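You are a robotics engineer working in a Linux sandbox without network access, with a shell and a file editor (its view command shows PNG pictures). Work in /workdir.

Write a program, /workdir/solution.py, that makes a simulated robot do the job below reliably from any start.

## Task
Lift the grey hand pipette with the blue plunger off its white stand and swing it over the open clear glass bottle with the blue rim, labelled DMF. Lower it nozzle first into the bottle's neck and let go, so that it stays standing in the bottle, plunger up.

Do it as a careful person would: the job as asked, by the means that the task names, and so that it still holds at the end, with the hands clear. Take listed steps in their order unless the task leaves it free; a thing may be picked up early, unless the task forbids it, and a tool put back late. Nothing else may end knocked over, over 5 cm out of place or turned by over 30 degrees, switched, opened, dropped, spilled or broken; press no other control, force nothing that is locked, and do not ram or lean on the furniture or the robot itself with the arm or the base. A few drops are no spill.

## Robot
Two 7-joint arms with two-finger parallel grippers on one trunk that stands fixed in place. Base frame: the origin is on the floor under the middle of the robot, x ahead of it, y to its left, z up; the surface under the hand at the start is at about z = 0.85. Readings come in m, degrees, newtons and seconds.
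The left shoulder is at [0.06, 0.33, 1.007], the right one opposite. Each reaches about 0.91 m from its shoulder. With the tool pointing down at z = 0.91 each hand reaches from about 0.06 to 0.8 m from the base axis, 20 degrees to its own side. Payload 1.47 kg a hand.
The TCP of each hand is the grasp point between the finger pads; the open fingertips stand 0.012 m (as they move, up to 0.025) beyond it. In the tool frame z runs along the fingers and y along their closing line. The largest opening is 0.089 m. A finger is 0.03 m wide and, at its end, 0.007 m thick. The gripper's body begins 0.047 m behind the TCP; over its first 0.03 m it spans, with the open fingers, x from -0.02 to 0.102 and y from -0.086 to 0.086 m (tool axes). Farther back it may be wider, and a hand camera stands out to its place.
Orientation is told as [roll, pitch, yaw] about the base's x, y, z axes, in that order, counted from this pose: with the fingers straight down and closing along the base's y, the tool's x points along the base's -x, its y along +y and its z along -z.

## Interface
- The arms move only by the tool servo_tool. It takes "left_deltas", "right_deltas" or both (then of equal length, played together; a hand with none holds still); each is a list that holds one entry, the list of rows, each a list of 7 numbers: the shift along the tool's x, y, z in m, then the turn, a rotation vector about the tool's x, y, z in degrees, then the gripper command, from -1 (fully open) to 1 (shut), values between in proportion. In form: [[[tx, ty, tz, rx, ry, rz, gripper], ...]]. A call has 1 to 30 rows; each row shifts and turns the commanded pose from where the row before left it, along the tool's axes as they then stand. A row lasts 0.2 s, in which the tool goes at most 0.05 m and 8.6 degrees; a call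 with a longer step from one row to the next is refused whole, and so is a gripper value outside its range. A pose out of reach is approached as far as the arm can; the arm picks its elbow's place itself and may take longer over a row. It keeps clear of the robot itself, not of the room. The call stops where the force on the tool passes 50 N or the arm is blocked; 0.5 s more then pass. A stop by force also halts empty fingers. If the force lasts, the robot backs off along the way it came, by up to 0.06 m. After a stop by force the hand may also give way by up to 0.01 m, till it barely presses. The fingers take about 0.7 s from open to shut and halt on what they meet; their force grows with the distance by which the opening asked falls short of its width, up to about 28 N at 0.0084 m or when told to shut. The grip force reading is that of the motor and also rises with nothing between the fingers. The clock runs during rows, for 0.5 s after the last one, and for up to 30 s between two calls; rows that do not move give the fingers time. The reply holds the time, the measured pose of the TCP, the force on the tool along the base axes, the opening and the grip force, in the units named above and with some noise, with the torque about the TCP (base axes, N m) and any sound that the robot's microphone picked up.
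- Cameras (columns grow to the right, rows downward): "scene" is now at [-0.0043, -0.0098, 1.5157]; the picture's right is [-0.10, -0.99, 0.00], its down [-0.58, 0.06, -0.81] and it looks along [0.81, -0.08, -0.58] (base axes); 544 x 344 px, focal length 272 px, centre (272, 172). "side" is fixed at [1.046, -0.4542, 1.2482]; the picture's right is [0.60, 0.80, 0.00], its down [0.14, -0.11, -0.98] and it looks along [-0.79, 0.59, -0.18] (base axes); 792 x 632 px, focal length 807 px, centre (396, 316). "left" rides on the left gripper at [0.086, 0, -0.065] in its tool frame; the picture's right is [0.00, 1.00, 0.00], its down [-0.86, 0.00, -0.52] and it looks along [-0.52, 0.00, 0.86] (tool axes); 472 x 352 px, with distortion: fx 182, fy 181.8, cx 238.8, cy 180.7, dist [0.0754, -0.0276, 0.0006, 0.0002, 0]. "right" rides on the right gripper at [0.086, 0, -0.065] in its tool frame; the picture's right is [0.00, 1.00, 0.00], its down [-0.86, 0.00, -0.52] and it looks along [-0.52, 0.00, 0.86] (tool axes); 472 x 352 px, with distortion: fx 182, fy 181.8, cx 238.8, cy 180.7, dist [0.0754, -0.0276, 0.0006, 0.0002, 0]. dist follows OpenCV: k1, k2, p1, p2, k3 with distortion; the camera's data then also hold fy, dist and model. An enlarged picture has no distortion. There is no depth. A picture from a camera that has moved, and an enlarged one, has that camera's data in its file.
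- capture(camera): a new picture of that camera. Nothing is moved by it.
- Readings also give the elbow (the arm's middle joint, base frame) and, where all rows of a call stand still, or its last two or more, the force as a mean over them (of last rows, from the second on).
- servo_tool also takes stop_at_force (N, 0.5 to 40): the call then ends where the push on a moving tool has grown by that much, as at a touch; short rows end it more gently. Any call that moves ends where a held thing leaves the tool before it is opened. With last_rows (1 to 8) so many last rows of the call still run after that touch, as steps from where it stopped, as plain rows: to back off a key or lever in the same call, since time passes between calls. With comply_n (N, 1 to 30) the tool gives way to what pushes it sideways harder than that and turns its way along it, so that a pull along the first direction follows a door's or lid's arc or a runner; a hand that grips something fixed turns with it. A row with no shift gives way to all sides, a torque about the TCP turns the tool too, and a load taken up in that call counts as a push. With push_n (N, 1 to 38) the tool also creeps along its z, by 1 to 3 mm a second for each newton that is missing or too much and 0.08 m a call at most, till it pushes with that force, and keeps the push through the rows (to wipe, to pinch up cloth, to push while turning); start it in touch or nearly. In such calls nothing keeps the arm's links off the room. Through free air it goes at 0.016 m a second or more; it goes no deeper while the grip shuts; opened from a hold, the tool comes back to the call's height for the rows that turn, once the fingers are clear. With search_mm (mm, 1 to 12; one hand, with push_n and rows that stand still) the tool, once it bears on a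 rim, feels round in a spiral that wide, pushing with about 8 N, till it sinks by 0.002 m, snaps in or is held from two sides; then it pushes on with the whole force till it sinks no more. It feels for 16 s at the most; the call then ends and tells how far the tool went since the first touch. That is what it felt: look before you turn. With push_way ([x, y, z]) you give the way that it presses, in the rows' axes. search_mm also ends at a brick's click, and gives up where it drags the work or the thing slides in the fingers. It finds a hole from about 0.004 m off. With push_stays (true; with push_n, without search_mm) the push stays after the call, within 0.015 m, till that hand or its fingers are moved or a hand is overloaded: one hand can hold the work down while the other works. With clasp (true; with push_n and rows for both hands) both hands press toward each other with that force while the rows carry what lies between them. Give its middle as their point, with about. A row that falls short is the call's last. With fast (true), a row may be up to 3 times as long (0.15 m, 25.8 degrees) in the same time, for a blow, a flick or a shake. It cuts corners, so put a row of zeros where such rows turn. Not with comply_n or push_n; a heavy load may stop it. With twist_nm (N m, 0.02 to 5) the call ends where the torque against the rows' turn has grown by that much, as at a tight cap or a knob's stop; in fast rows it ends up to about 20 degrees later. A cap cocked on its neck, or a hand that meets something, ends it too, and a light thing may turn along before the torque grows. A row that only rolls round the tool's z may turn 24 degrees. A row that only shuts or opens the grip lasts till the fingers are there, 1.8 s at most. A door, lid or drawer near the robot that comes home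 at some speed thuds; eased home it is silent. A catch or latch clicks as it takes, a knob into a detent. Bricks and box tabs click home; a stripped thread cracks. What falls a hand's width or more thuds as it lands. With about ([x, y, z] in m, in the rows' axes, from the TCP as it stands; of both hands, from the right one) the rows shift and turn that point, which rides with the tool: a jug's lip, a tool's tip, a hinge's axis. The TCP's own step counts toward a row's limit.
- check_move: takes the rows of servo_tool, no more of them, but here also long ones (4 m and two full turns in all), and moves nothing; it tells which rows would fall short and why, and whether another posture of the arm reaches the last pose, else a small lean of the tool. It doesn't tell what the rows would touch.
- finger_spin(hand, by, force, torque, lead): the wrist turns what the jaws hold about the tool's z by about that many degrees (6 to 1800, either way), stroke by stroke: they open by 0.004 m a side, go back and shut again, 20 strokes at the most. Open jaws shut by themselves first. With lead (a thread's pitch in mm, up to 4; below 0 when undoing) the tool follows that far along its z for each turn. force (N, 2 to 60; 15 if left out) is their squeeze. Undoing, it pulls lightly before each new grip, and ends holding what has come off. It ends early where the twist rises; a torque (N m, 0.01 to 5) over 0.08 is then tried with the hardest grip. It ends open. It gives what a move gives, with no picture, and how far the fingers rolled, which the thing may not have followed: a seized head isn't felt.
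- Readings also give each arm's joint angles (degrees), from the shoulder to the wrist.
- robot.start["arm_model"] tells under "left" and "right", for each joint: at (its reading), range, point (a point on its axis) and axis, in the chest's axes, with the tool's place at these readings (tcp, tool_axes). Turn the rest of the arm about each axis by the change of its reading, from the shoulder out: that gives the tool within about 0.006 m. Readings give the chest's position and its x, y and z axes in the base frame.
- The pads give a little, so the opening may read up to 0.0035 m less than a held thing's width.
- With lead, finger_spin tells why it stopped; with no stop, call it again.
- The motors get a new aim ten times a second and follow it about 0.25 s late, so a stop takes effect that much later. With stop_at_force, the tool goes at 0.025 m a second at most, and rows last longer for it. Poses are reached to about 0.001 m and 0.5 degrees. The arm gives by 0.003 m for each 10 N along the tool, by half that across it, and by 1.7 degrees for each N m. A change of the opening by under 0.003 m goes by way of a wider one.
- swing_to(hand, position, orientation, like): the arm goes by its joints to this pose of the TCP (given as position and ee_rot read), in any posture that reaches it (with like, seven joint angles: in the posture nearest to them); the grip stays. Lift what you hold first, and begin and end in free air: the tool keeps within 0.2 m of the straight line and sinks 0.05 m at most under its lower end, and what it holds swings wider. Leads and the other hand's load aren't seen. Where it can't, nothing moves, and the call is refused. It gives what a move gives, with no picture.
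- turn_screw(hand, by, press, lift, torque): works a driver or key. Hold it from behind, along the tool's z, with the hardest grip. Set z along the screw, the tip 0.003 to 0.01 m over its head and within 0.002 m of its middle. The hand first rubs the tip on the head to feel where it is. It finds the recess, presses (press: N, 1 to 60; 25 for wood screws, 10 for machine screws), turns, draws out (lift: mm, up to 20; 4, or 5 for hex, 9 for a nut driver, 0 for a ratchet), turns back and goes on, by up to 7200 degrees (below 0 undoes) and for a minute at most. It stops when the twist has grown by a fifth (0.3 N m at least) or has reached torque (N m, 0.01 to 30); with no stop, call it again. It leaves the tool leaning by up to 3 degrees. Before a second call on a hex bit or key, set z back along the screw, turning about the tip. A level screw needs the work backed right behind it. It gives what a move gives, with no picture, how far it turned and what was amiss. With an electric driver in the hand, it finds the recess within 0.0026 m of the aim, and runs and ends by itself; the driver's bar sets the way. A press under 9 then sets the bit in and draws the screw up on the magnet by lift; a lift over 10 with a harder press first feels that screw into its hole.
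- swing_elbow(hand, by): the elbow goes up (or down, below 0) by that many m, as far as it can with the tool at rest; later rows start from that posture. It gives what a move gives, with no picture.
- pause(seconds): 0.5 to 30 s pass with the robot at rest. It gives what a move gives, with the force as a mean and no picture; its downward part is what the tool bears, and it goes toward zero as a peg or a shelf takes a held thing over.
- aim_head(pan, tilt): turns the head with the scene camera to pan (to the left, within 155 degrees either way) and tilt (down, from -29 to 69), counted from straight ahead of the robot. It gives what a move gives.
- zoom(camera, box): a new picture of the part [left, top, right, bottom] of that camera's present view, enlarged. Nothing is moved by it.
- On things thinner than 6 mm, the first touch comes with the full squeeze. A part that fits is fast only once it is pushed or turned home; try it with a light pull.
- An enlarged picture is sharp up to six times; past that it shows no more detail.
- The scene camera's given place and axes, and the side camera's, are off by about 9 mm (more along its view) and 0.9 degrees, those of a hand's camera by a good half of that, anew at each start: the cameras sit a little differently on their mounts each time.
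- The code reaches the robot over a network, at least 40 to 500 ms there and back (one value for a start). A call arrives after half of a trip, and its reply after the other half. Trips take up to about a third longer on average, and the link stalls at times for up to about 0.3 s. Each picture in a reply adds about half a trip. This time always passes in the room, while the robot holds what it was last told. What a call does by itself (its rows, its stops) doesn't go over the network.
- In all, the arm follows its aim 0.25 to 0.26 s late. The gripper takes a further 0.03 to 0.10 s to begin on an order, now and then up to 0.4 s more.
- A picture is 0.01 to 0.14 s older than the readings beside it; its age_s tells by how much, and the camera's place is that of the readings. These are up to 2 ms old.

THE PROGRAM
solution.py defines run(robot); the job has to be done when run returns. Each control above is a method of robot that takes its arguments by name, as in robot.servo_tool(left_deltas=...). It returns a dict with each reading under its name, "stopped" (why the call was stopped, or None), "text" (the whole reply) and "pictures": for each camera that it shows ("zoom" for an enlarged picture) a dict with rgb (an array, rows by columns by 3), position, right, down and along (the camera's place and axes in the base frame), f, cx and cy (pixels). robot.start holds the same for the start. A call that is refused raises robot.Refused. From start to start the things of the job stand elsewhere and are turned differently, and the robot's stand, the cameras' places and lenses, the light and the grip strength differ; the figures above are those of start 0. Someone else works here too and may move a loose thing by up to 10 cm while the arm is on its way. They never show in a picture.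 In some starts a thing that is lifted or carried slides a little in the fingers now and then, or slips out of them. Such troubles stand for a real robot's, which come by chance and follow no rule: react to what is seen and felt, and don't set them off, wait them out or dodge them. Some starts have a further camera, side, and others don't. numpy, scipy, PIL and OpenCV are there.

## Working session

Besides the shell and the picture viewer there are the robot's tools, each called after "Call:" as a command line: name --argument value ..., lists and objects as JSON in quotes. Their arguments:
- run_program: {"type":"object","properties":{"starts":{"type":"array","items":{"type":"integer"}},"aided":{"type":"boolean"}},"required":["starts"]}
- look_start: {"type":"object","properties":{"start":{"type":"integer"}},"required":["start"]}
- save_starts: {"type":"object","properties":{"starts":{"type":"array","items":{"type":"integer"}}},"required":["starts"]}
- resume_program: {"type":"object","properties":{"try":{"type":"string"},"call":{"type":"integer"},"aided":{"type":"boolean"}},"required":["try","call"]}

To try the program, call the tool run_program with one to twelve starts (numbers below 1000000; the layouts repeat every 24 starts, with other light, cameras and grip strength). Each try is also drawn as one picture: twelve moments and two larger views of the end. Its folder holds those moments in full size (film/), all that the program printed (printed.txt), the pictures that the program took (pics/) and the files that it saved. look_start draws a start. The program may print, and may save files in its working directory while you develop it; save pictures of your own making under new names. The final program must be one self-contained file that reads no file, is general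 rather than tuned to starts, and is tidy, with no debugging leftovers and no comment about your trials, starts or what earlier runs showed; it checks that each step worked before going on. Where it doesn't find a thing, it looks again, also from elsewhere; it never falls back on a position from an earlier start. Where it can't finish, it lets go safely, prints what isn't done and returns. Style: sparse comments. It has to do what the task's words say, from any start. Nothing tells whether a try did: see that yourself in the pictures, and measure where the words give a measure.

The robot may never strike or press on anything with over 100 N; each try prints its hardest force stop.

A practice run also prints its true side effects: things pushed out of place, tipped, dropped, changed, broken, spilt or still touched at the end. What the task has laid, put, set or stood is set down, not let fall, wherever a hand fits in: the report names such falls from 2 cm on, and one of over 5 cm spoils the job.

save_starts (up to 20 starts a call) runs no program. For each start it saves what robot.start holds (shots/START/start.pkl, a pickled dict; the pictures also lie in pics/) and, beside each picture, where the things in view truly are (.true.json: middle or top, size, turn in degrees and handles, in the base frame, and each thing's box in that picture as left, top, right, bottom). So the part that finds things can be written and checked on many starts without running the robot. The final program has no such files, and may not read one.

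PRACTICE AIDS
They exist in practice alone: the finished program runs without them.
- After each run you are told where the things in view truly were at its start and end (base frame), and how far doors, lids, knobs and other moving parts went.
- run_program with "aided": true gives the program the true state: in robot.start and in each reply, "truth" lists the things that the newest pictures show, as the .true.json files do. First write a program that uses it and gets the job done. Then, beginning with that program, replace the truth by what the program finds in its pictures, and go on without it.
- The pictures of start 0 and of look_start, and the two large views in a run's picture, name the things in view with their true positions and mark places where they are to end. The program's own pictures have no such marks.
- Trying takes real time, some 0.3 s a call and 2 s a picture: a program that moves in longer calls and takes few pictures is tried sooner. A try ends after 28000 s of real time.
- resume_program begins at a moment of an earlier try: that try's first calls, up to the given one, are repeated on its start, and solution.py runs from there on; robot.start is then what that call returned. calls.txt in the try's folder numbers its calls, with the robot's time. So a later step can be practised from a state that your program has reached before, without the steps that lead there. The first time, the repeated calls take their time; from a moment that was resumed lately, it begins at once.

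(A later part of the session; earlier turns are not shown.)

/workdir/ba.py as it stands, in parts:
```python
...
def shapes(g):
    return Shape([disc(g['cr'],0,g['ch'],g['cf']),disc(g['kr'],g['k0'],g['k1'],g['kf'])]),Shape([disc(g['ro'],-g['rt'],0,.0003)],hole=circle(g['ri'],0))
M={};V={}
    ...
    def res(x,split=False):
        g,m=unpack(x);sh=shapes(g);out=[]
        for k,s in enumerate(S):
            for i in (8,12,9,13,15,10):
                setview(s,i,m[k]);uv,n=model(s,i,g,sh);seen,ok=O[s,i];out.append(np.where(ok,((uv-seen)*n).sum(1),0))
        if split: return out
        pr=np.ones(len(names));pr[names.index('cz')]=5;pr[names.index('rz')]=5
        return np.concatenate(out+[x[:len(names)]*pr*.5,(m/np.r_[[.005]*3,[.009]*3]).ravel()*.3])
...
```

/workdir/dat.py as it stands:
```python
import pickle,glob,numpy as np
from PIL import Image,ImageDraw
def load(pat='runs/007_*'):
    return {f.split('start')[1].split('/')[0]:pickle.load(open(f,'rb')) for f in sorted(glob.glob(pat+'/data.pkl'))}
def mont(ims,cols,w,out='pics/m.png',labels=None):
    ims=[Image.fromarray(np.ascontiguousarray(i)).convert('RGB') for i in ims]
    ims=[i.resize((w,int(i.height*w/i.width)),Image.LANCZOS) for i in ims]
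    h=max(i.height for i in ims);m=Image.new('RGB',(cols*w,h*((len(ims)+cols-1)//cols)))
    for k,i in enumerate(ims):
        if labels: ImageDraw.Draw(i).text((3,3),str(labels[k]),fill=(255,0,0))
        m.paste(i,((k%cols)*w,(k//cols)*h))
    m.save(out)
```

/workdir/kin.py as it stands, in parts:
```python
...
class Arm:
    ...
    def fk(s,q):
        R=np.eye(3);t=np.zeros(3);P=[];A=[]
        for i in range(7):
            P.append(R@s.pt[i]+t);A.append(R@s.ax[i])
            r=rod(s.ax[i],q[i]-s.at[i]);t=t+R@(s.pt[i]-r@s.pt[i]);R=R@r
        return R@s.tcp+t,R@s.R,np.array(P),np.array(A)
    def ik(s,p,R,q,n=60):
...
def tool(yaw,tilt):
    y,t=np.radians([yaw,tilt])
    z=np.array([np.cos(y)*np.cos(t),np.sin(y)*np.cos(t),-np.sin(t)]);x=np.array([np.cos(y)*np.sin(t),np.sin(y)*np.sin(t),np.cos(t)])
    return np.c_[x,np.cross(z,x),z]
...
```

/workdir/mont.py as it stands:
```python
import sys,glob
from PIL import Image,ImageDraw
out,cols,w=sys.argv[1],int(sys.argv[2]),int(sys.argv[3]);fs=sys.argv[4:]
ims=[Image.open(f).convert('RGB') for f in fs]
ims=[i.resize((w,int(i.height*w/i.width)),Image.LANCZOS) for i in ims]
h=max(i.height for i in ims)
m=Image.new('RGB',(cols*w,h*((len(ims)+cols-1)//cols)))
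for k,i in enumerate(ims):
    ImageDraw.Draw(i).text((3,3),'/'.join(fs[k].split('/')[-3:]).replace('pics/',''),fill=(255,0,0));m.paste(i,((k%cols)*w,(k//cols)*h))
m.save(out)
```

```bash
cd /workdir && sed -i "s/pr\[names.index('rz')\]=5/pr[names.index('rz')]=5;pr[-2:]=1000;pr[names.index('py')]=1000/; s/disc(g\['ro'\],-g\['rt'\],0,.0003)/disc(g['ro'],-g['rt'],0,.001)/; s/rz=.993/rz=.9925/" ba.py && python ba.py | sed 's/np.float64//g' | sed -n '4p;13,40p'; cat shots/0/pics/*scene.true.json | head -c 2500
```

```text
705.0579476503102 {'ptip': (-0.71), 'pbot': (15.38), 'py': (-0.0), 'ctip': (-1.8), 'cr': (16.64), 'ch': (11.05), 'cf': (2.09), 'kr': (8.26), 'k0': (27.29), 'k1': (33.24), 'kf': (1.9), 'ro': (22.35), 'ri': (17.86), 'rt': (3.1), 'cz': (1064.42), 'rz': (991.83), 'fb': (0.0), 'cb': (0.0)}
  0.19  0.26  0.21 -0.05 -0.18  0.15  0.24  0.46  0.48  0.26  0.31  0.11 -0.05 -0.33 -0.39 -0.19 -0.12  0.    0.04 -0.22  0.06  0.13  0.2  -0.16 -0.3  -0.72 -0.6  -0.74 -0.8  -0.38 -0.32 -0.27 -0.14  0.1   0.12  0.12
 -0.08  0.23  0.41  0.3   0.1   0.1   0.04 -0.29]
[-0.77 -0.58 -0.65 -0.45 -0.32 -0.19 -0.26 -0.1   0.   -0.03  0.04  0.24  0.37  0.32  0.06  0.21  0.05  0.39  0.05  0.2   0.11  0.45  0.65  0.47  0.49  0.46  0.38  0.17 -0.01 -0.09  0.   -0.12 -0.27 -0.51 -0.35 -0.05
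 -0.05 -0.16 -0.28 -0.32 -0.62 -0.49 -0.36 -0.33 -0.43 -0.16 -0.18 -0.26 -0.22 -0.12 -0.22 -0.09 -0.15  0.07  0.38  0.38  0.3   0.31  0.17  0.02 -0.17 -0.15 -0.04 -0.01  0.22  0.26  0.15  0.23  0.17  0.17  0.16  0.18
  0.28  0.21 -0.15  0.01 -0.03 -0.25 -0.49 -0.53]
[ 1.03  1.16  1.26  0.5   0.13 -0.11 -0.23 -0.2  -0.27 -0.24 -0.25 -0.16  0.    0.27  0.83  0.86  0.85  0.67  0.17 -0.08 -0.23 -0.37 -0.48 -0.51 -0.51 -0.47 -0.51 -0.51 -0.63 -0.5  -0.51 -0.55 -0.55 -0.47 -0.27 -0.02
  0.13  0.63  1.29  1.25  0.13  0.08  0.08  0.16  0.29  0.18  0.16  0.22  0.15  0.27  0.33  0.46  0.46  0.34  0.25  0.26  0.02  0.01 -0.02 -0.16 -0.18 -0.19 -0.13 -0.32 -0.34 -0.4  -0.3  -0.17 -0.07 -0.08 -0.12 -0.16
 -0.11 -0.26 -0.22 -0.16 -0.09 -0.1  -0.07  0.02]
[[-2.74  1.35  0.37  0.14  0.5  -0.52]
 [-2.29  1.47  7.85 -0.36 -0.44  0.35]
 [ 9.84 -3.8  -2.01 -0.51 -0.06 -0.04]
 [-0.15  0.22  0.71  0.24 -0.09 -0.13]
 [-7.96 -6.24  3.97 -0.19 -0.09 -0.71]
 [-0.72 -5.45  2.06  0.27  0.07  0.08]
 [ 1.93  1.08 -7.23 -0.43  0.16 -0.15]
 [ 0.95  2.12  0.96 -0.17 -0.17 -0.29]
 [ 0.56  2.26  5.04 -0.01 -0.19 -0.34]
 [-4.16 -0.26 -0.24 -0.13 -0.02 -0.25]]
{"time_s": 0.0, "things": [{"name": "hand pipette", "centre": [0.5, -0.07, 0.985], "size": [0.034, 0.034, 0.183], "yaw": -90.0, "tilt": 180, "foot_top_z": [0.894, 1.077], "box": [271, 193, 284, 245]}, {"name": "glass bottle", "centre": [0.688, 0.023, 0.921], "size": [0.07, 0.07, 0.143], "yaw": -115.0, "tilt": 0, "foot_top_z": [0.85, 0.993], "box": [234, 175, 255, 218]}, {"name": "pipette plunger", "centre": [0.5, -0.07, 1.096], "handles": [[0.5, -0.07, 1.099]], "moves": "slides", "axis": [0.0, 0.0, -1.0], "now": -0.0, "shut_open": [0.0, 0.014], "box": [274, 188, 281, 197]}, {"name": "pipette stand", "centre": [0.5, -0.07, 0.959], "size": [0.1, 0.12, 0.219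], "yaw": -90.0, "tilt": 0, "foot_top_z": [0.85, 1.069], "box": [259, 188, 296, 271]}, {"name": "sample pot cap", "centre": [0.619, 0.104, 0.901], "size": [0.034, 0.034, 0.012], "yaw": -90.0, "tilt": 0, "foot_top_z": [0.895, 0.907], "box": [214, 211, 225, 222]}, {"name": "glass vial", "centre": [0.67, 0.189, 0.943], "size": [0.009, 0.009, 0.06], "yaw": -77.0, "tilt": 0, "foot_top_z": [0.914, 0.973]}, {"name": "glass vial", "centre": [0.67, 0.205, 0.943], "size": [0.009, 0.009, 0.06], "yaw": -64.0, "tilt": 0, "foot_top_z": [0.914, 0.973]}, {"name": "used pipette tip", "centre": [0.567, 0.193, 0.853], "size": [0.01, 0.01, 0.088], "yaw": -160.0, "tilt": 93, "foot_top_z": [0.844, 0.862], "box": [178, 236, 206, 245]}, {"name": "glass vial", "centre": [0.67, 0.221, 0.943], "size": [0.009, 0.009, 0.06], "yaw": -101.0, "tilt": 0, "foot_top_z": [0.914, 0.973]}, {"name": "glass vial", "centre": [0.67, 0.237, 0.943], "size": [0.009, 0.009, 0.06], "yaw": -88.0, "tilt": 0, "foot_top_z": [0.914, 0.973]}, {"name": "glass vial", "centre": [0.67, 0.253, 0.943], "size": [0.009, 0.009, 0.06], "yaw": -75.0, "tilt": 0, "foot_top_z": [0.914, 0.973]}, {"name": "glass vial", "centre": [0.67, 0.27, 0.943], "size": [0.009, 0.009, 0.06], "yaw": -62.0, "tilt": 0, "foot_top_z": [0.914, 0.973]}, {"name": "glass vial", "centre": [0.67, 0.286, 0.943], "size": [0.009, 0.009, 0.06], "yaw": -99.0, "tilt": 0, "foot_top_z": [0.914, 0.973]}, {"name": "sample pot", "centre": [0.619, 0.104, 0.877], "size": [0.032, 0.032, 0.054], "yaw": -90.0, "tilt": 0, "foot_top_z": [0.85, 0.904], "box": [215, 219, 225, 230]}, {"name": "glass vial", "centre": [0.691, 0.237, 0.943], "size": [0.009, 0.009, 0.06], "yaw": -85.0, "tilt": 0, "foot_top_z": [0.914, 0.973]}, {"name": "glass vial", "centre": [0.691, 0.253, 0.943], "size":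 [0.009, 0.009, 0.06], "yaw": -72
```

```bash
cd /workdir && python - <<'E'
import pickle,json,glob,numpy as np
np.set_printoptions(precision=3,suppress=True,linewidth=200)
st=pickle.load(open('shots/0/start.pkl','rb'))
print(list(st))
for h in('left','right'):
    m=st['arm_model'][h]
    for k,v in m.items(): print(h,k,np.array(v).tolist() if k!='axis' else np.array(v).round(2).tolist())
for s in range(24):
    st=pickle.load(open(f'shots/{s}/start.pkl','rb'));T={}
    for f in glob.glob(f'shots/{s}/pics/*.true.json'):
        for t in json.load(open(f))['things']: T[t['name']]=t
    print(s,[ (T[n]['centre'][:2],T[n]['yaw']) if n in T else None for n in('pipette stand','glass bottle')],st['chest position'],st['left_position'],st['right_position'],list(st['pictures']))
E
cat runs/006_start0/calls.txt | cut -c1-150 | head -40; ls runs/006_start0 runs/006_start0/*/
```

```text
['stopped', 'text', 'clock', 'left_position', 'left_ee_rot', 'left_contact_force', 'left_torque', 'left_grip_width', 'left_finger_force', 'left_joint angles', 'left_elbow', 'right_position', 'right_ee_rot', 'right_contact_force', 'right_torque', 'right_grip_width', 'right_finger_force', 'right_joint angles', 'right_elbow', 'chest position', 'chest axes', 'head pan, tilt', 'pictures', 'arm_model']
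left at [54.4, -22.13, -17.61, 95.53, -6.82, 105.55, -143.83]
left range [[-175.0, 175.0], [-116.0, 118.0], [-175.0, 175.0], [-3.0, 181.0], [-175.0, 175.0], [-95.0, 178.0], [-175.0, 175.0]]
left point [[0.06, 0.33, 0.0], [0.06, 0.33, 0.0], [-0.0043, 0.4198, 0.2714], [0.0356, 0.3913, 0.2903], [0.2907, 0.2161, 0.4562], [0.2907, 0.2161, 0.4562], [0.3521, 0.1712, 0.3592]]
left axis [[0.0, 0.0, -1.0], [0.81, 0.58, 0.0], [0.22, -0.31, -0.93], [0.61, 0.78, -0.11], [-0.78, 0.57, -0.27], [0.59, 0.81, 0.0], [-0.0, -0.0, 1.0]]
left slides [False, False, False, False, False, False, False]
left tcp [0.3521, 0.1713, 0.2094]
left tool_axes [[-1.0, 0.0002, -0.0002], [0.0002, 1.0, 0.0003], [0.0002, 0.0003, -1.0]]
right at [71.7, -26.52, -27.82, 91.18, -13.0, 112.11, -138.52]
right range [[-175.0, 175.0], [-116.0, 118.0], [-175.0, 175.0], [-3.0, 181.0], [-175.0, 175.0], [-95.0, 178.0], [-175.0, 175.0]]
right point [[0.06, -0.33, 0.0], [0.06, -0.33, 0.0], [0.0189, -0.4542, 0.2622], [0.0552, -0.4225, 0.2829], [0.2833, -0.2442, 0.4818], [0.2833, -0.2442, 0.4818], [0.3402, -0.1939, 0.3848]]
right axis [[0.0, 0.0, 1.0], [-0.95, 0.31, 0.0], [-0.14, -0.42, 0.89], [-0.71, 0.67, 0.21], [0.69, 0.61, 0.38], [-0.66, 0.75, 0.0], [0.0, -0.0, -1.0]]
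right slides [False, False, False, False, False, False, False]
right tcp [0.3402, -0.1939, 0.235]
right tool_axes [[-1.0, 0.0003, 0.0], [0.0003, 1.0, -0.0001], [0.0, -0.0001, -1.0]]
0 [([0.5, -0.07], -90.0), ([0.688, 0.023], -115.0)] [0.0, -0.0, 1.0072] [0.3523, 0.1711, 1.2162] [0.3402, -0.1939, 1.242] ['scene', 'right', 'left', 'side']
1 [([0.5, -0.07], -90.0), ([0.561, 0.291], 88.0)] [0.0001, -0.0001, 1.0069] [0.3308, 0.2095, 1.2379] [0.3892, -0.0428, 1.1841] ['scene', 'right', 'left', 'side']
2 [([0.5, -0.17], -90.0), ([0.846, 0.124], -38.0)] [-0.0001, 0.0001, 1.0071] [0.3567, 0.1608, 1.2185] [0.3016, -0.1078, 1.258] ['scene', 'right', 'left', 'side']
3 [([0.5, -0.12], -90.0), ([0.72, 0.022], -29.0)] [-0.0, 0.0, 1.0071] [0.3591, 0.156, 1.2141] [0.2957, -0.1236, 1.2656] ['scene', 'right', 'left', 'side']
4 [([0.55, -0.12], -90.0), ([0.659, -0.132], -2.0)] [-0.0001, 0.0001, 1.0072] [0.3891, 0.0433, 1.2819] [0.2684, -0.1755, 1.3045] ['scene', 'right', 'left', 'side']
5 [([0.5, -0.17], -90.0), ([0.613, -0.086], 88.0)] [-0.0, 0.0, 1.0071] [0.3846, 0.0738, 1.2174] [0.2618, -0.1849, 1.2965] ['scene', 'right', 'left', 'side']
6 [([0.55, -0.07], -90.0), ([0.738, -0.039], 91.0)] [-0.0001, 0.0002, 1.007] [0.3688, 0.132, 1.2453] [0.3549, -0.1653, 1.221] ['scene', 'right', 'left', 'side']
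7 [([0.55, -0.17], -90.0), ([0.605, 0.191], -2.0)] [-0.0, 0.0, 1.0071] [0.3444, 0.1867, 1.2754] [0.3671, -0.136, 1.2379] ['scene', 'right', 'left', 'side']
8 [([0.55, -0.12], -90.0), ([0.784, 0.007], 44.0)] [0.0001, -0.0001, 1.0068] [0.3074, 0.0903, 1.2897] [0.3504, -0.1746, 1.2251] ['scene', 'right', 'left', 'side']
9 [([0.5, -0.12], -90.0), ([0.688, -0.043], -60.0)] [-0.0001, 0.0001, 1.0071] [0.3706, 0.127, 1.2231] [0.32, -0.2256, 1.2486] ['scene', 'right', 'left', 'side']
10 [([0.55, -0.12], -90.0), ([0.748, -0.001], 99.0)] [-0.0001, 0.0001, 1.007] [0.3734, 0.1178, 1.236] [0.341, -0.1927, 1.2409] ['scene', 'right', 'left', 'side']
11 [([0.5, -0.17], -90.0), ([0.836, 0.031], 136.0)] [-0.0002, -0.0001, 1.0069] [0.366, 0.139, 1.1841] [0.3266, -0.2163, 1.219] ['scene', 'right', 'left', 'side']
12 [([0.5, -0.17], -90.0), ([0.843, 0.054], -108.0)] [0.0, 0.0002, 1.0073] [0.365, 0.1419, 1.2216] [0.3444, -0.1866, 1.2281] ['scene', 'right', 'left', 'side']
13 [([0.55, -0.12], -90.0), ([0.677, -0.113], 145.0)] [0.0, 0.0001, 1.0071] [0.3744, 0.1146, 1.2058] [0.3027, -0.2488, 1.2999] ['scene', 'right', 'left', 'side']
14 [([0.5, -0.07], -90.0), ([0.733, 0.035], 77.0)] [0.0, -0.0001, 1.0071] [0.3663, 0.1387, 1.207] [0.2816, -0.1526, 1.2962] ['scene', 'right', 'left', 'side']
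15 [([0.5, -0.17], -90.0), ([0.722, -0.049], 130.0)] [-0.0002, -0.0001, 1.0069] [0.379, 0.0984, 1.1839] [0.3466, -0.1824, 1.2189] ['scene', 'right', 'left', 'side']
16 [None, ([0.739, -0.173], 69.0)] [-0.0, -0.0001, 1.0071] [0.3137, 0.065, 1.2682] [0.2603, -0.1867, 1.3069] ['scene', 'right', 'left', 'side']
17 [([0.5, -0.12], -90.0), ([0.677, -0.138], 161.0)] [-0.0001, 0.0002, 1.0067] [0.3081, 0.0869, 1.2604] [0.3328, -0.2061, 1.2656] ['scene', 'right', 'left', 'side']
18 [([0.5, -0.12], -90.0), ([0.639, -0.05], -41.0)] [-0.0001, -0.0001, 1.007] [0.3779, 0.1028, 1.2316] [0.2812, -0.1538, 1.2994] ['scene', 'right', 'left', 'side']
19 [([0.55, -0.12], -90.0), ([0.687, -0.044], 121.0)] [-0.0001, -0.0001, 1.0071] [0.3758, 0.1103, 1.184] [0.3482, -0.1796, 1.2639] ['scene', 'right', 'left', 'side']
20 [([0.5, -0.12], -90.0), ([0.672, -0.028], -170.0)] [-0.0001, -0.0001, 1.0071] [0.3117, 0.0741, 1.2752] [0.3234, -0.2207, 1.2864] ['scene', 'right', 'left', 'side']
21 [([0.5, -0.17], -90.0), ([0.665, -0.077], 18.0)] [-0.0001, 0.0001, 1.007] [0.3795, 0.0961, 1.2055] [0.3276, -0.214, 1.2521] ['scene', 'right', 'left', 'side']
22 [([0.5, -0.12], -90.0), ([0.731, 0.046], -168.0)] [0.0001, 0.0, 1.0071] [0.3088, 0.0858, 1.2916] [0.3648, -0.1428, 1.2106] ['scene', 'right', 'left', 'side']
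23 [([0.5, -0.12], -90.0), ([0.804, 0.227], -19.0)] [-0.0002, 0.0002, 1.0071] [0.2945, 0.1265, 1.298] [0.3059, -0.0953, 1.2501] ['scene', 'right', 'left', 'side']
1 1.9 s servo_tool
2 3.9 s servo_tool
3 5.2 s aim_head
4 5.5 s capture
5 10.4 s swing_to
6 12.6 s servo_tool
7 12.8 s capture
8 14.5 s servo_tool
9 14.8 s capture
10 17.1 s servo_tool
11 18.9 s servo_tool
12 19.1 s capture
13 20.2 s servo_tool
14 22.2 s servo_tool
15 22.5 s capture
16 25.0 s servo_tool
17 25.2 s capture
18 28.0 s servo_tool
19 28.3 s capture
20 28.6 s capture
21 30.5 s servo_tool
22 30.7 s capture
23 31.1 s capture
24 32.2 s servo_tool
25 35.8 s servo_tool
26 36.1 s capture
27 39.5 s servo_tool
28 39.8 s capture
29 41.5 s servo_tool
30 41.8 s capture
31 44.6 s servo_tool
32 44.9 s capture
33 47.3 s servo_tool
34 47.6 s capture
runs/006_start0:
calls.txt
film
film.png
log.txt
pics
printed.txt
solution.py

runs/006_start0/film/:
00_0s.png
01_5s.png
02_5s.png
03_13s.png
04_19s.png
05_25s.png
06_29s.png
07_31s.png
08_40s.png
09_45s.png
10_48s.png
11_48s.png

runs/006_start0/pics/:
000_left.json
000_left.png
000_right.json
000_right.png
000_scene.json
000_scene.png
000_side.json
000_side.png
005_scene.json
005_scene.png
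009_left.json
009_left.png
011_left.json
011_left.png
015_left.json
015_left.png
018_left.json
018_left.png
021_left.json
021_left.png
023_left.json
023_left.png
024_scene.json
024_scene.png
026_left.json
026_left.png
027_scene.json
027_scene.png
030_left.json
030_left.png
033_left.json
033_left.png
035_left.json
035_left.png
038_left.json
038_left.png
040_scene.json
040_scene.png
```

```bash
cd /workdir && cat > pl.py <<'E'
import numpy as np,pickle,glob,json,time
from kin import *
np.set_printoptions(precision=3,suppress=True,linewidth=200)
LAY=[]
for s in range(24):
    T={}
    for f in glob.glob(f'shots/{s}/pics/*.true.json'):
        for t in json.load(open(f))['things']: T[t['name']]=t
    LAY.append((np.array((T.get('pipette stand') or T.get('hand pipette') or {'centre':[.55,-.17]})['centre'][:2]),np.array(T['glass bottle']['centre'][:2])))
st=pickle.load(open('shots/0/start.pkl','rb'))
def follow(a,q,poses):
    p0,r0=a.fk(q)[:2];Q=[]
    for p,r in poses:
        rv=Rot.from_matrix(r0.T@r).as_rotvec();n=int(max(1,np.ceil(np.linalg.norm(p-p0)/.04),np.ceil(np.linalg.norm(rv)/.14)))
        for k in range(1,n+1):
            q,ok=a.ik(p0+(p-p0)*k/n,r0@Rot.from_rotvec(rv*k/n).as_matrix(),q,12)
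            if not ok: return None
            Q.append(q)
        p0,r0=p,r
    return Q
def spheres(a,q,w):
    t,R,P,A=a.fk(q);h=w/2
    L=np.array([[0,s*(h+dy),z,r] for s in(-1,1) for dy,z,r in((-.004,.015,.013),(.0,-.005,.013),(.014,-.03,.02),(.023,-.06,.022))]+[[0,0,-.09,.055],[0,0,-.14,.05],[0,0,-.2,.05],[.07,0,-.08,.04]])
    C=np.vstack([t+L[:,:3]@R.T,P[4]+np.linspace(0,1,5)[:,None]*(P[3]-P[4])])
    return C,np.r_[L[:,3],[.055]*5]
def room(a,Q,w,S):
    c=1;low=2;jm=999
    for q in Q:
        C,r=spheres(a,q,w);d=np.maximum(np.abs(C-[S[0]+.011,S[1],.96])-[.035,.023,.109],0)
        c=min(c,(np.linalg.norm(d,axis=1)-r).min());low=min(low,(C[:,2]-r)[8:].min());jm=min(jm,np.degrees(np.minimum(q-a.rng[:,0],a.rng[:,1]-q)).min())
    return c,low,jm
if __name__=='__main__':
  for TH in (12,):
   for name,like in (('A',[91,-22,-22,106,119,-62,-114]),('B',[70,-22,-22,106,-60,60,50]),('C',[70,-22,-22,106,-10,10,20])):
    print(TH,name)
    for k,(S,B) in enumerate(LAY):
        if k not in (0,1,2,4,5,7,11,13,16,17,23): continue
        o=f'{k:2d}'
        for h,sg in(('left',1),('right',-1)):
            a=Arm(st,h);q0,ok=a.ik(np.array([.42,.1*sg,1.25]),tool(-15*sg,30),np.radians(like))
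            if k==0: print(h,ok,np.degrees(q0).round())
            best=None
            for gy in (-18*sg,):
                R=tool(gy,TH);G=np.r_[S,1.027]-R[:,2]*.012
                Q1=follow(a,q0,[(G-R[:,2]*.11+[0,0,.15],R),(G-R[:,2]*.07,R),(G,R),(G+[-.052,0,.006],R),(G+[-.052,0,.21],R)])
                if Q1 is None: continue
                _,l1,j1=room(a,Q1,.05,S)
                for by in np.arange(-100,31,10)*sg:
                    R=tool(by,TH);G=np.r_[B,1.013]-R[:,2]*.012
                    Q=follow(a,Q1[-1],[(G+[0,0,.22],R),(G,R),(G-R[:,2]*.08,R)])
                    if Q is None: continue
                    c,l,j=room(a,Q[-8:],.06,S);j=min(j,room(a,Q,.06,S)[2]);sc=min(c,.04)+min(j,20)*.001+min(l,.99)-abs(by-gy)*1e-4
                    if best is None or sc>best[0]: best=(sc,by,c,l,j,l1,j1)
            o+='  | '+(' none'.ljust(48) if best is None else 'yaw %4d c %.3f low %.3f j %3d ; low %.3f j %3d'%best[1:])
        print(o)
E
time python pl.py
```

```text
12 A
left True [  91.  -22.  -22.  106.  119.  -62. -114.]
right True [  91.  -22.  -22.  106.  119.  -62. -114.]
 0  | yaw  -50 c 0.084 low 0.979 j  36 ; low 0.957 j  35  | yaw   80 c 0.045 low 0.979 j  22 ; low 0.953 j  15
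 1  | yaw  -30 c 0.300 low 0.979 j  17 ; low 0.957 j  35  | yaw   60 c 0.056 low 0.941 j  50 ; low 0.953 j  15
 2  | yaw  -40 c 0.326 low 0.979 j  47 ; low 0.966 j  34  |  none                                           
 4  | yaw  -70 c -0.012 low 0.979 j  48 ; low 0.958 j  36  | yaw   60 c -0.015 low 0.979 j  47 ; low 0.952 j  14
 5  | yaw  -60 c 0.052 low 0.979 j  37 ; low 0.966 j  34  | yaw  -30 c 0.024 low 0.968 j  17 ; low 0.955 j   3
 7  | yaw  -30 c 0.300 low 0.979 j  19 ; low 0.964 j  36  | yaw   30 c 0.197 low 0.979 j  19 ; low 0.957 j  10
11  |  none                                             | yaw   20 c -0.005 low 0.973 j  45 ; low 0.955 j   3
13  | yaw  -90 c 0.025 low 0.979 j  49 ; low 0.958 j  36  | yaw   70 c -0.003 low 0.979 j  50 ; low 0.952 j  14
16  |  none                                             | yaw   30 c -0.014 low 0.979 j  41 ; low 0.955 j   3
17  | yaw  -70 c 0.036 low 0.965 j  43 ; low 0.960 j  35  | yaw   50 c 0.026 low 0.979 j  43 ; low 0.953 j   8
23  | yaw  -40 c 0.348 low 0.979 j  46 ; low 0.960 j  35  |  none                                           
12 B
left True [ 71. -46. -18. 132. -61.  53.  59.]
right True [ 71. -46. -18. 132. -61.  53.  59.]
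 0  | yaw  -20 c 0.039 low 0.979 j   6 ; low 0.993 j  34  | yaw  -20 c 0.039 low 0.979 j  47 ; low 0.993 j  19
 1  | yaw   20 c 0.218 low 0.979 j  19 ; low 0.993 j  34  | yaw   20 c 0.172 low 0.979 j  46 ; low 0.993 j  19
 2  | yaw  -10 c 0.262 low 0.979 j  51 ; low 0.993 j  41  |  none                                           
 4  | yaw   20 c -0.032 low 0.979 j  42 ; low 0.993 j  35  | yaw   40 c -0.022 low 0.979 j  31 ; low 0.993 j  22
 5  | yaw  -70 c 0.053 low 0.959 j  32 ; low 0.993 j  41  | yaw  -30 c 0.024 low 0.979 j  38 ; low 0.993 j   9
 7  | yaw    0 c 0.263 low 0.979 j  26 ; low 0.993 j  40  | yaw   10 c 0.230 low 0.979 j  43 ; low 0.993 j  19
11  | yaw  -10 c 0.176 low 0.979 j  36 ; low 0.993 j  41  | yaw    0 c 0.031 low 0.979 j  38 ; low 0.993 j   9
13  | yaw  -30 c -0.022 low 0.979 j  13 ; low 0.993 j  35  | yaw   40 c -0.022 low 0.979 j  30 ; low 0.993 j  22
16  | yaw  -30 c 0.016 low 0.979 j  45 ; low 0.993 j  41  | yaw   30 c 0.017 low 0.979 j  28 ; low 0.993 j   9
17  | yaw  -30 c -0.025 low 0.979 j  15 ; low 0.993 j  38  | yaw   50 c 0.026 low 0.939 j  34 ; low 0.993 j  13
23  | yaw    0 c 0.249 low 0.979 j  45 ; low 0.993 j  38  |  none                                           
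12 C
left True [ 35. -43.   3. 135. -33.  35.  41.]
right True [ 35. -43.   3. 135. -33.  35.  41.]
 0  | yaw  -20 c 0.039 low 0.979 j  21 ; low 0.993 j  34  | yaw  -20 c 0.039 low 0.979 j  42 ; low 0.993 j  10
 1  | yaw   20 c 0.218 low 0.979 j  20 ; low 0.993 j  34  | yaw   20 c 0.166 low 0.979 j  41 ; low 0.993 j  10
 2  | yaw  -10 c 0.262 low 0.979 j  24 ; low 0.993 j  27  |  none                                           
 4  | yaw  -50 c -0.022 low 0.979 j  19 ; low 0.993 j  17  | yaw   30 c -0.022 low 0.960 j  25 ; low 0.963 j  12
 5  | yaw  -70 c 0.053 low 0.977 j  38 ; low 0.993 j  27  | yaw  -30 c 0.024 low 0.979 j  32 ; low 0.954 j   0
 7  | yaw  -10 c 0.276 low 0.979 j  21 ; low 0.993 j  45  | yaw   20 c 0.169 low 0.979 j  37 ; low 0.952 j   9
11  | yaw  -30 c 0.225 low 0.979 j  21 ; low 0.993 j  27  | yaw    0 c 0.033 low 0.979 j  32 ; low 0.954 j   0
13  | yaw  -50 c -0.018 low 0.979 j  22 ; low 0.993 j  17  | yaw  -30 c -0.022 low 0.979 j  40 ; low 0.963 j  12
16  | yaw  -30 c 0.016 low 0.972 j   3 ; low 0.993 j  27  | yaw   50 c 0.060 low 0.947 j  30 ; low 0.954 j   0
17  | yaw  -50 c -0.000 low 0.979 j  21 ; low 0.993 j  34  | yaw   60 c 0.036 low 0.930 j  20 ; low 0.975 j   4
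23  | yaw    0 c 0.270 low 0.979 j  25 ; low 0.993 j  34  |  none                                           
real	0m13.318s
user	0m13.369s
sys	0m0.052s
```

```bash
cd /workdir && python - <<'E'
import pickle,json,glob,numpy as np
A={}
for s in range(24):
    for f in glob.glob(f'shots/{s}/pics/*.true.json'):
        for t in json.load(open(f))['things']:
            if 'foot_top_z' in t: A.setdefault(t['name'],[]).append(t['centre'][:2]+[t['foot_top_z'][1]])
for n,v in A.items():
    v=np.array(v);print(n,len(v),v.min(0),v.max(0))
E
python mont.py pics/m.png 4 500 $(for s in 1 2 4 7 12 16 20 23; do echo shots/$s/pics/*scene.png; done)
```

```text
hand pipette 96 [ 0.5   -0.17   1.077] [ 0.55  -0.07   1.077]
glass bottle 96 [ 0.561 -0.173  0.993] [0.846 0.291 0.993]
pipette stand 92 [ 0.5   -0.17   1.069] [ 0.55  -0.07   1.069]
sample pot cap 60 [0.619 0.004 0.907] [0.669 0.104 0.907]
glass vial 396 [0.67  0.089 0.973] [0.741 0.286 0.973]
used pipette tip 56 [0.567 0.093 0.862] [0.617 0.193 0.862]
sample pot 36 [0.619 0.004 0.904] [0.669 0.104 0.904]
vial rack 8 [0.701 0.165 0.959] [0.701 0.165 0.959]
```

View /workdir/pics/m.png

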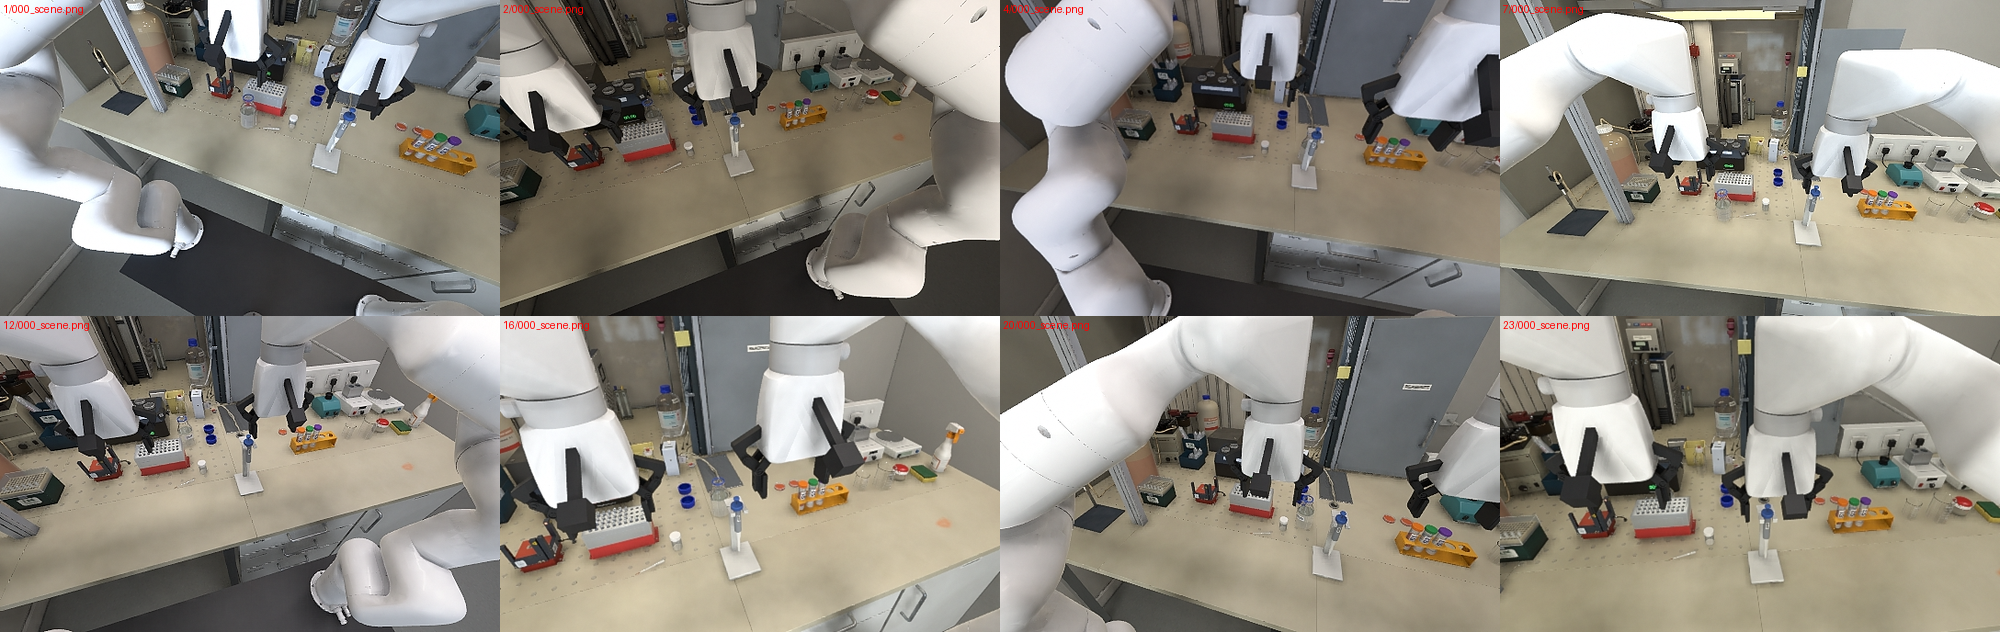

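```bash
cd /workdir && cat > plan.py <<'E'
import numpy as np
from scipy.spatial.transform import Rotation

TILT = 15.0
BITE = 0.012


def tool_axes(yaw, tilt):
    """Tool axes with the fingers toward `yaw`, dipped by `tilt`, and the camera on top."""
    y, t = np.broadcast_arrays(np.radians(yaw), np.radians(tilt))
    z = np.stack([np.cos(y) * np.cos(t), np.sin(y) * np.cos(t), -np.sin(t)], axis=-1)
    x = np.stack([np.cos(y) * np.sin(t), np.sin(y) * np.sin(t), np.cos(t)], axis=-1)
    return np.stack([x, np.cross(z, x), z], axis=-1)


def pose(point, yaw, tilt=TILT):
    """The grasp point with yaw and tilt, one row for each yaw."""
    out = np.empty(np.broadcast_shapes(np.shape(point)[:-1], np.shape(yaw)) + (5,))
    out[..., :3], out[..., 3], out[..., 4] = point, yaw, tilt
    return out


def tcp_of(poses):
    axes = tool_axes(poses[..., 3], poses[..., 4])
    return poses[..., :3] - BITE * axes[..., 2], axes


def between(a, b, step, angle):
    d = np.abs(b - a)
    n = max(np.linalg.norm(d[..., :3], axis=-1).max() / step, d[..., 3:].sum(axis=-1).max() / angle)
    return np.linspace(a, b, int(n) + 2)[1:]


class Arm:
    """Kinematics of one arm, for many postures at a time."""

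    def __init__(self, start, hand):
        model = start["arm_model"][hand]
        chest, origin = np.array(start["chest axes"]), np.array(start["chest position"])
        self.zero, self.limits = np.radians(model["at"]), np.radians(model["range"])
        self.points = np.array(model["point"]) @ chest + origin
        self.axes = np.array(model["axis"]) @ chest
        self.axes /= np.linalg.norm(self.axes, axis=1, keepdims=True)
        self.tcp = np.array(model["tcp"]) @ chest + origin
        self.tool = (np.array(model["tool_axes"]) @ chest).T

    def forward(self, q):
        r, t = np.tile(np.eye(3), (len(q), 1, 1)), np.zeros((len(q), 3))
        points, axes = [], []
        for point, axis, angle in zip(self.points, self.axes, (q - self.zero).T):
            points.append(r @ point + t)
            axes.append(r @ axis)
            r = r @ Rotation.from_rotvec(angle[:, None] * axis).as_matrix()
            t = points[-1] - r @ point
        return r @ self.tcp + t, r @ self.tool, np.stack(points, axis=1), np.stack(axes, axis=1)

    def solve(self, q, poses, rounds=4):
        """The postures that the servo finds from `q` on, and whether they are within reach."""
        goal, goal_axes = tcp_of(poses)
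        for _ in range(rounds):
            tcp, tool, points, axes = self.forward(q)
            twist = Rotation.from_matrix(goal_axes @ tool.swapaxes(1, 2)).as_rotvec()
            error = np.c_[goal - tcp, 0.3 * twist]
            jt = np.concatenate([np.cross(axes, tcp[:, None] - points), 0.3 * axes], axis=2)
            step = (jt @ np.linalg.solve(jt.swapaxes(1, 2) @ jt + 1e-4 * np.eye(6), error[..., None]))[..., 0]
            q = q + step / np.maximum(1, np.abs(step).max(axis=1, keepdims=True) / 0.3)
        return q, np.linalg.norm(error, axis=1) < 0.001

    def balls(self, q, width):
        """Centres and radii of balls that cover hand and forearm."""
        tcp, tool, points, _ = self.forward(q)
        finger = [(0.002, 0.018, 0.006), (0.002, 0.0, 0.006), (0.005, -0.016, 0.008),
                  (0.019, -0.04, 0.015), (0.027, -0.063, 0.018)]
        hand = np.array([(0, side * (width / 2 + y), z, r) for y, z, r in finger for side in (-1, 1)]
                        + [(0.08, 0, -0.07, 0.035), (0.02, 0, -0.095, 0.055), (0, 0, -0.14, 0.05), (0, 0, -0.2, 0.05)])
        along = np.linspace(0, 1, 5)[:, None]
        forearm = (1 - along) * points[:, 4:5] + along * points[:, 3:4]
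        centres = np.concatenate([tcp[:, None] + hand[:, :3] @ tool.swapaxes(1, 2), forearm], axis=1)
        return centres, np.r_[hand[:, 3], [0.055] * 5]

    def follow(self, q, route, stand, width):
        """The last postures along these routes, and the least room that each leaves (below 0: no way)."""
        room = np.full(len(q), 0.04)
        for a, b in zip(route, route[1:]):
            for poses in between(a, b, 0.04, 12):
                q, reached = self.solve(q, poses)
                centres, radii = self.balls(q, width)
                offset = centres - stand
                post = np.maximum(np.abs(offset - [0.011, 0, -0.11]) - [0.035, 0.023, 0.115], 0)
                clutter = np.hypot(np.minimum(offset[..., 0] - 0.05, 0), np.maximum(offset[..., 2] + 0.11, 0))
                gaps = np.minimum(np.minimum(np.linalg.norm(post, axis=2), clutter), centres[..., 2] - .89) - radii
                slack = np.minimum(q - self.limits[:, 0], self.limits[:, 1] - q).min(axis=1)
                room = np.minimum.reduce([room, gaps.min(axis=1), 0.15 * slack, np.where(reached, 1, -1)])
        return q, room
E
cat > ps.py <<'E'
from plan import *
import pickle,time,sys
from pl import LAY,st
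np.set_printoptions(precision=0,suppress=True,linewidth=250)
rs=np.random.RandomState(0)
a=Arm(st,'left');STG=pose(np.array([.43,.1,1.25]),-15.,30.)
q=rs.uniform(a.limits[:,0],a.limits[:,1],(600,7))*.7
q,ok=a.solve(q,np.tile(STG,(600,1)),80);q=(q+np.pi)%(2*np.pi)-np.pi
P=a.forward(q)[2];sl=np.minimum(q-a.limits[:,0],a.limits[:,1]-q).min(1)
ok&=(sl>.25)&(P[:,3,2]>1.1)&(q[:,1]<0)&(np.abs(q[:,2])<1.7)&(P[:,3,1]>.25)
q=q[ok];Q=[]
for x in q[np.argsort(q[:,0])]:
    if all(np.abs(x-y).max()>.4 for y in Q): Q.append(x)
Q=np.array(Q);print(len(Q))
def evaluate(h,Q,S,B,TH=15):
    sg=1 if h=='left' else -1;a=Arm(st,h)
    k,gy=[x.ravel() for x in np.meshgrid(np.arange(len(Q)),np.array([-18.,0,18]))]
    S=np.r_[S,1.065];G=S-[0,0,.039];z=tool_axes(gy,0)[...,2]
    route=[pose(np.array([.43,.1*sg,1.25]),gy*0-15*sg,30),pose(G-z*.11+[0,0,.17],gy,20),pose(G-z*.06+[0,0,.015],gy,TH),pose(G+[-.052,0,0],gy,TH),pose(G+[-.052,0,.21],gy,TH)]
    q,r1=a.follow(Q[k],route,S,.045)
    by=np.arange(-110,51,10.)*sg;i,j=[x.ravel() for x in np.meshgrid(np.arange(len(q)),np.arange(len(by)),indexing='ij')]
    G=np.r_[B,1.014];y=by[j];z=tool_axes(y,TH)[...,2]
    q,r2=a.follow(q[i],[route[-1][i],pose(G+[0,0,.22],y,TH),pose(G,y,TH)],S,.055)
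    q,r3=a.follow(q,[pose(G,y,TH),pose(G-z*.05,y,TH),pose(G-z*.05+[0,0,.15],y,TH)],S,.055)
    r=np.minimum.reduce([r1[i],r2,r3]);out=[];ys=[]
    for n in range(len(Q)):
        m=np.where(k[i]==n)[0];b=m[np.argmax(r[m]-np.abs(y[m]-gy[i][m])*1e-5)];out.append(r[b]);ys.append((gy[i][b],y[b]))
    return np.array(out),ys
if __name__=='__main__':
    for x,p in zip(Q,a.forward(Q)[2]): print(np.degrees(x),p[3]*100,p[4]*100)
    R=[]
    for n,(S,B) in enumerate(LAY):
        t=time.time();r=np.r_[evaluate('left',Q,S,B)[0],evaluate('right',Q,S,B)[0]];R.append(r);print('%2d'%n,' '.join('%3d'%(v*1e3) if v>-.099 else '  .' for v in r),round(time.time()-t,1),flush=True)
    pickle.dump((Q,R),open('ps.pkl','wb'))
E
time python ps.py
```

```text
12
[-14. -56.  33. 134.  35.  37.  -8.] [-15.  25. 121.] [ 17.  16. 131.]
[  2. -50.  25. 135.  12.  32.   8.] [-13.  31. 123.] [ 18.  18. 131.]
[ 18. -45.  14. 135. -12.  32.  25.] [-11.  37. 125.] [ 19.  20. 132.]
[  21.  -21.   22.  100.  155.  -48. -142.] [ -0.  33. 130.] [ 23.  10. 143.]
[ 40. -43.  -0. 134. -36.  38.  43.] [ -7.  43. 126.] [ 20.  22. 133.]
[  48.  -19.    5.  102.  139.  -52. -129.] [  3.  36. 130.] [ 22.   9. 142.]
[ 64. -45. -14. 131. -55.  49.  55.] [ -0.  49. 125.] [ 21.  22. 134.]
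[  82.  -21.  -17.  104.  124.  -60. -118.] [  7.  39. 130.] [ 21.   9. 141.]
[ 88. -51. -24. 130. -70.  64.  63.] [  7.  53. 123.] [ 21.  23. 135.]
[ 108.  -26.  -32.  106.  112.  -69. -111.] [ 11.  40. 129.] [ 21.   9. 140.]
[112. -61. -30. 129. -83.  84.  67.] [ 17.  54. 119.] [ 22.  23. 135.]
[ 144.  -78.  -28.  129. -103.  116.   66.] [ 30.  47. 111.] [ 22.  23. 135.]
 0  16  16  16   8  16  16  16  16  16  16  16  14  16  16  16 -16  16 -16  16 -16  16 -14  16   8 1.0
 1  16  16  16   8  16  16  16  16  16  16  16  14  16  16  16   .  16   .  16   .  16   .  16 -27 1.1
 2  15  16  16   .  16   .  16   .  16   .  16   2   .   .   .   .   .   .   .   .   .   .   .   . 0.9
 3  16  16  16   8  16  16  16  16  16  16  16   8  16  16  16 -15   8 -15  16 -15  16 -15   8  -4 0.9
 4 -32 -32 -32 -18   7 -26 -18 -26 -18 -26   0 -17  16  16  16 -18  16 -18  16 -18  16 -18   2 -18 0.8
 5  16  16  16   8  16   8  16   8  16   8  16   2  16  16  16  16   8  16  16  16  16  16  16  16 0.8
 6   8  16   6   .   8   .  16   .  16   .  16  16   8   8   8  -6   8 -24   8 -30  16 -30   8  -8 0.8
 7  16  16  16   8  16   8  16   8  16   8  16   1  16  16  16  16   8  16  16  16  16   9  16   8 0.9
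 8  16  16  16   .  16   .  16   .  16   .  16   8  16  16  16   .  16   .  16   .  16   .   8 -14 1.1
 9  16  16  16   8  16  16  16  16  16  16  16   8  16  16  16   0   8   0  16   0  16   0  16  16 0.8
10  16  16  16   8  16  16  16  16  16   8  16   8  16  16  16 -50  16 -50  16 -31  16 -31   8   6 0.8
11  12  16  16   .  16   .  16   .  16   .  16   2   7  16  16   .   2   .  16   .  16   . -19 -27 0.8
12   9  16  16   .  16   .  16   .  16   .  16   2  -6  12  15   . -18   .   6   .   9   . -36 -48 0.9
13 -30   8 -21 -18  16 -18   1 -18 -13 -18   8  -8  16  16  16 -21  16 -21  16 -21  10 -21  -9 -18 0.8
14  16  16  16   8  16  16  16  16  16   5  16  14  16  16  16 -73  16 -44  16 -44  16 -44  16 -13 0.8
15  16  16  16   8  16   8  16   8  16   8  16   2  16  16  16  16   8  16  16  16  16  16  16   4 0.8
16  -8  12  10   .  16   .  16   .  16   .  16 -25  16  16  16  16   8   8  16   8  16  16  16 -12 0.8
17   8   8   8   .  16   .   2   .   2   .  11   2  16  16  16   8   8  -9  16   8  14   8   8 -12 0.8
18  16  16  16   3  16   9   3  12   8   3  16   8  16  16  16  -7   8  -7  16  -7  16  -7  16   7 0.8
19  16  16  16   8  16  16  16  10  16   8  16   8  16  16  16 -18  16 -18  16 -18  16 -18   8   8 0.8
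20  16  16  16   8  16  16  16  16  16  16  16   8  16  16  16  -2   8  -2  16  -2  16  -2  16  16 0.8
21  16  16  16   8  16   8  16   8  16   8  16   2  16  16  16  16   8  16  16  16  16  16  16  16 0.8
22  16  16  16   8  16  16  16  16  16  16  16   8  16  16  16   .   8   .  16   .  16   .   8 -17 0.8
23  16  16  16  -3  16  16  16  16  16  15  16   8   .   .   .   .   .   .   .   .   .   .   .   . 0.8
real	0m21.199s
user	0m21.034s
sys	0m0.247s
```

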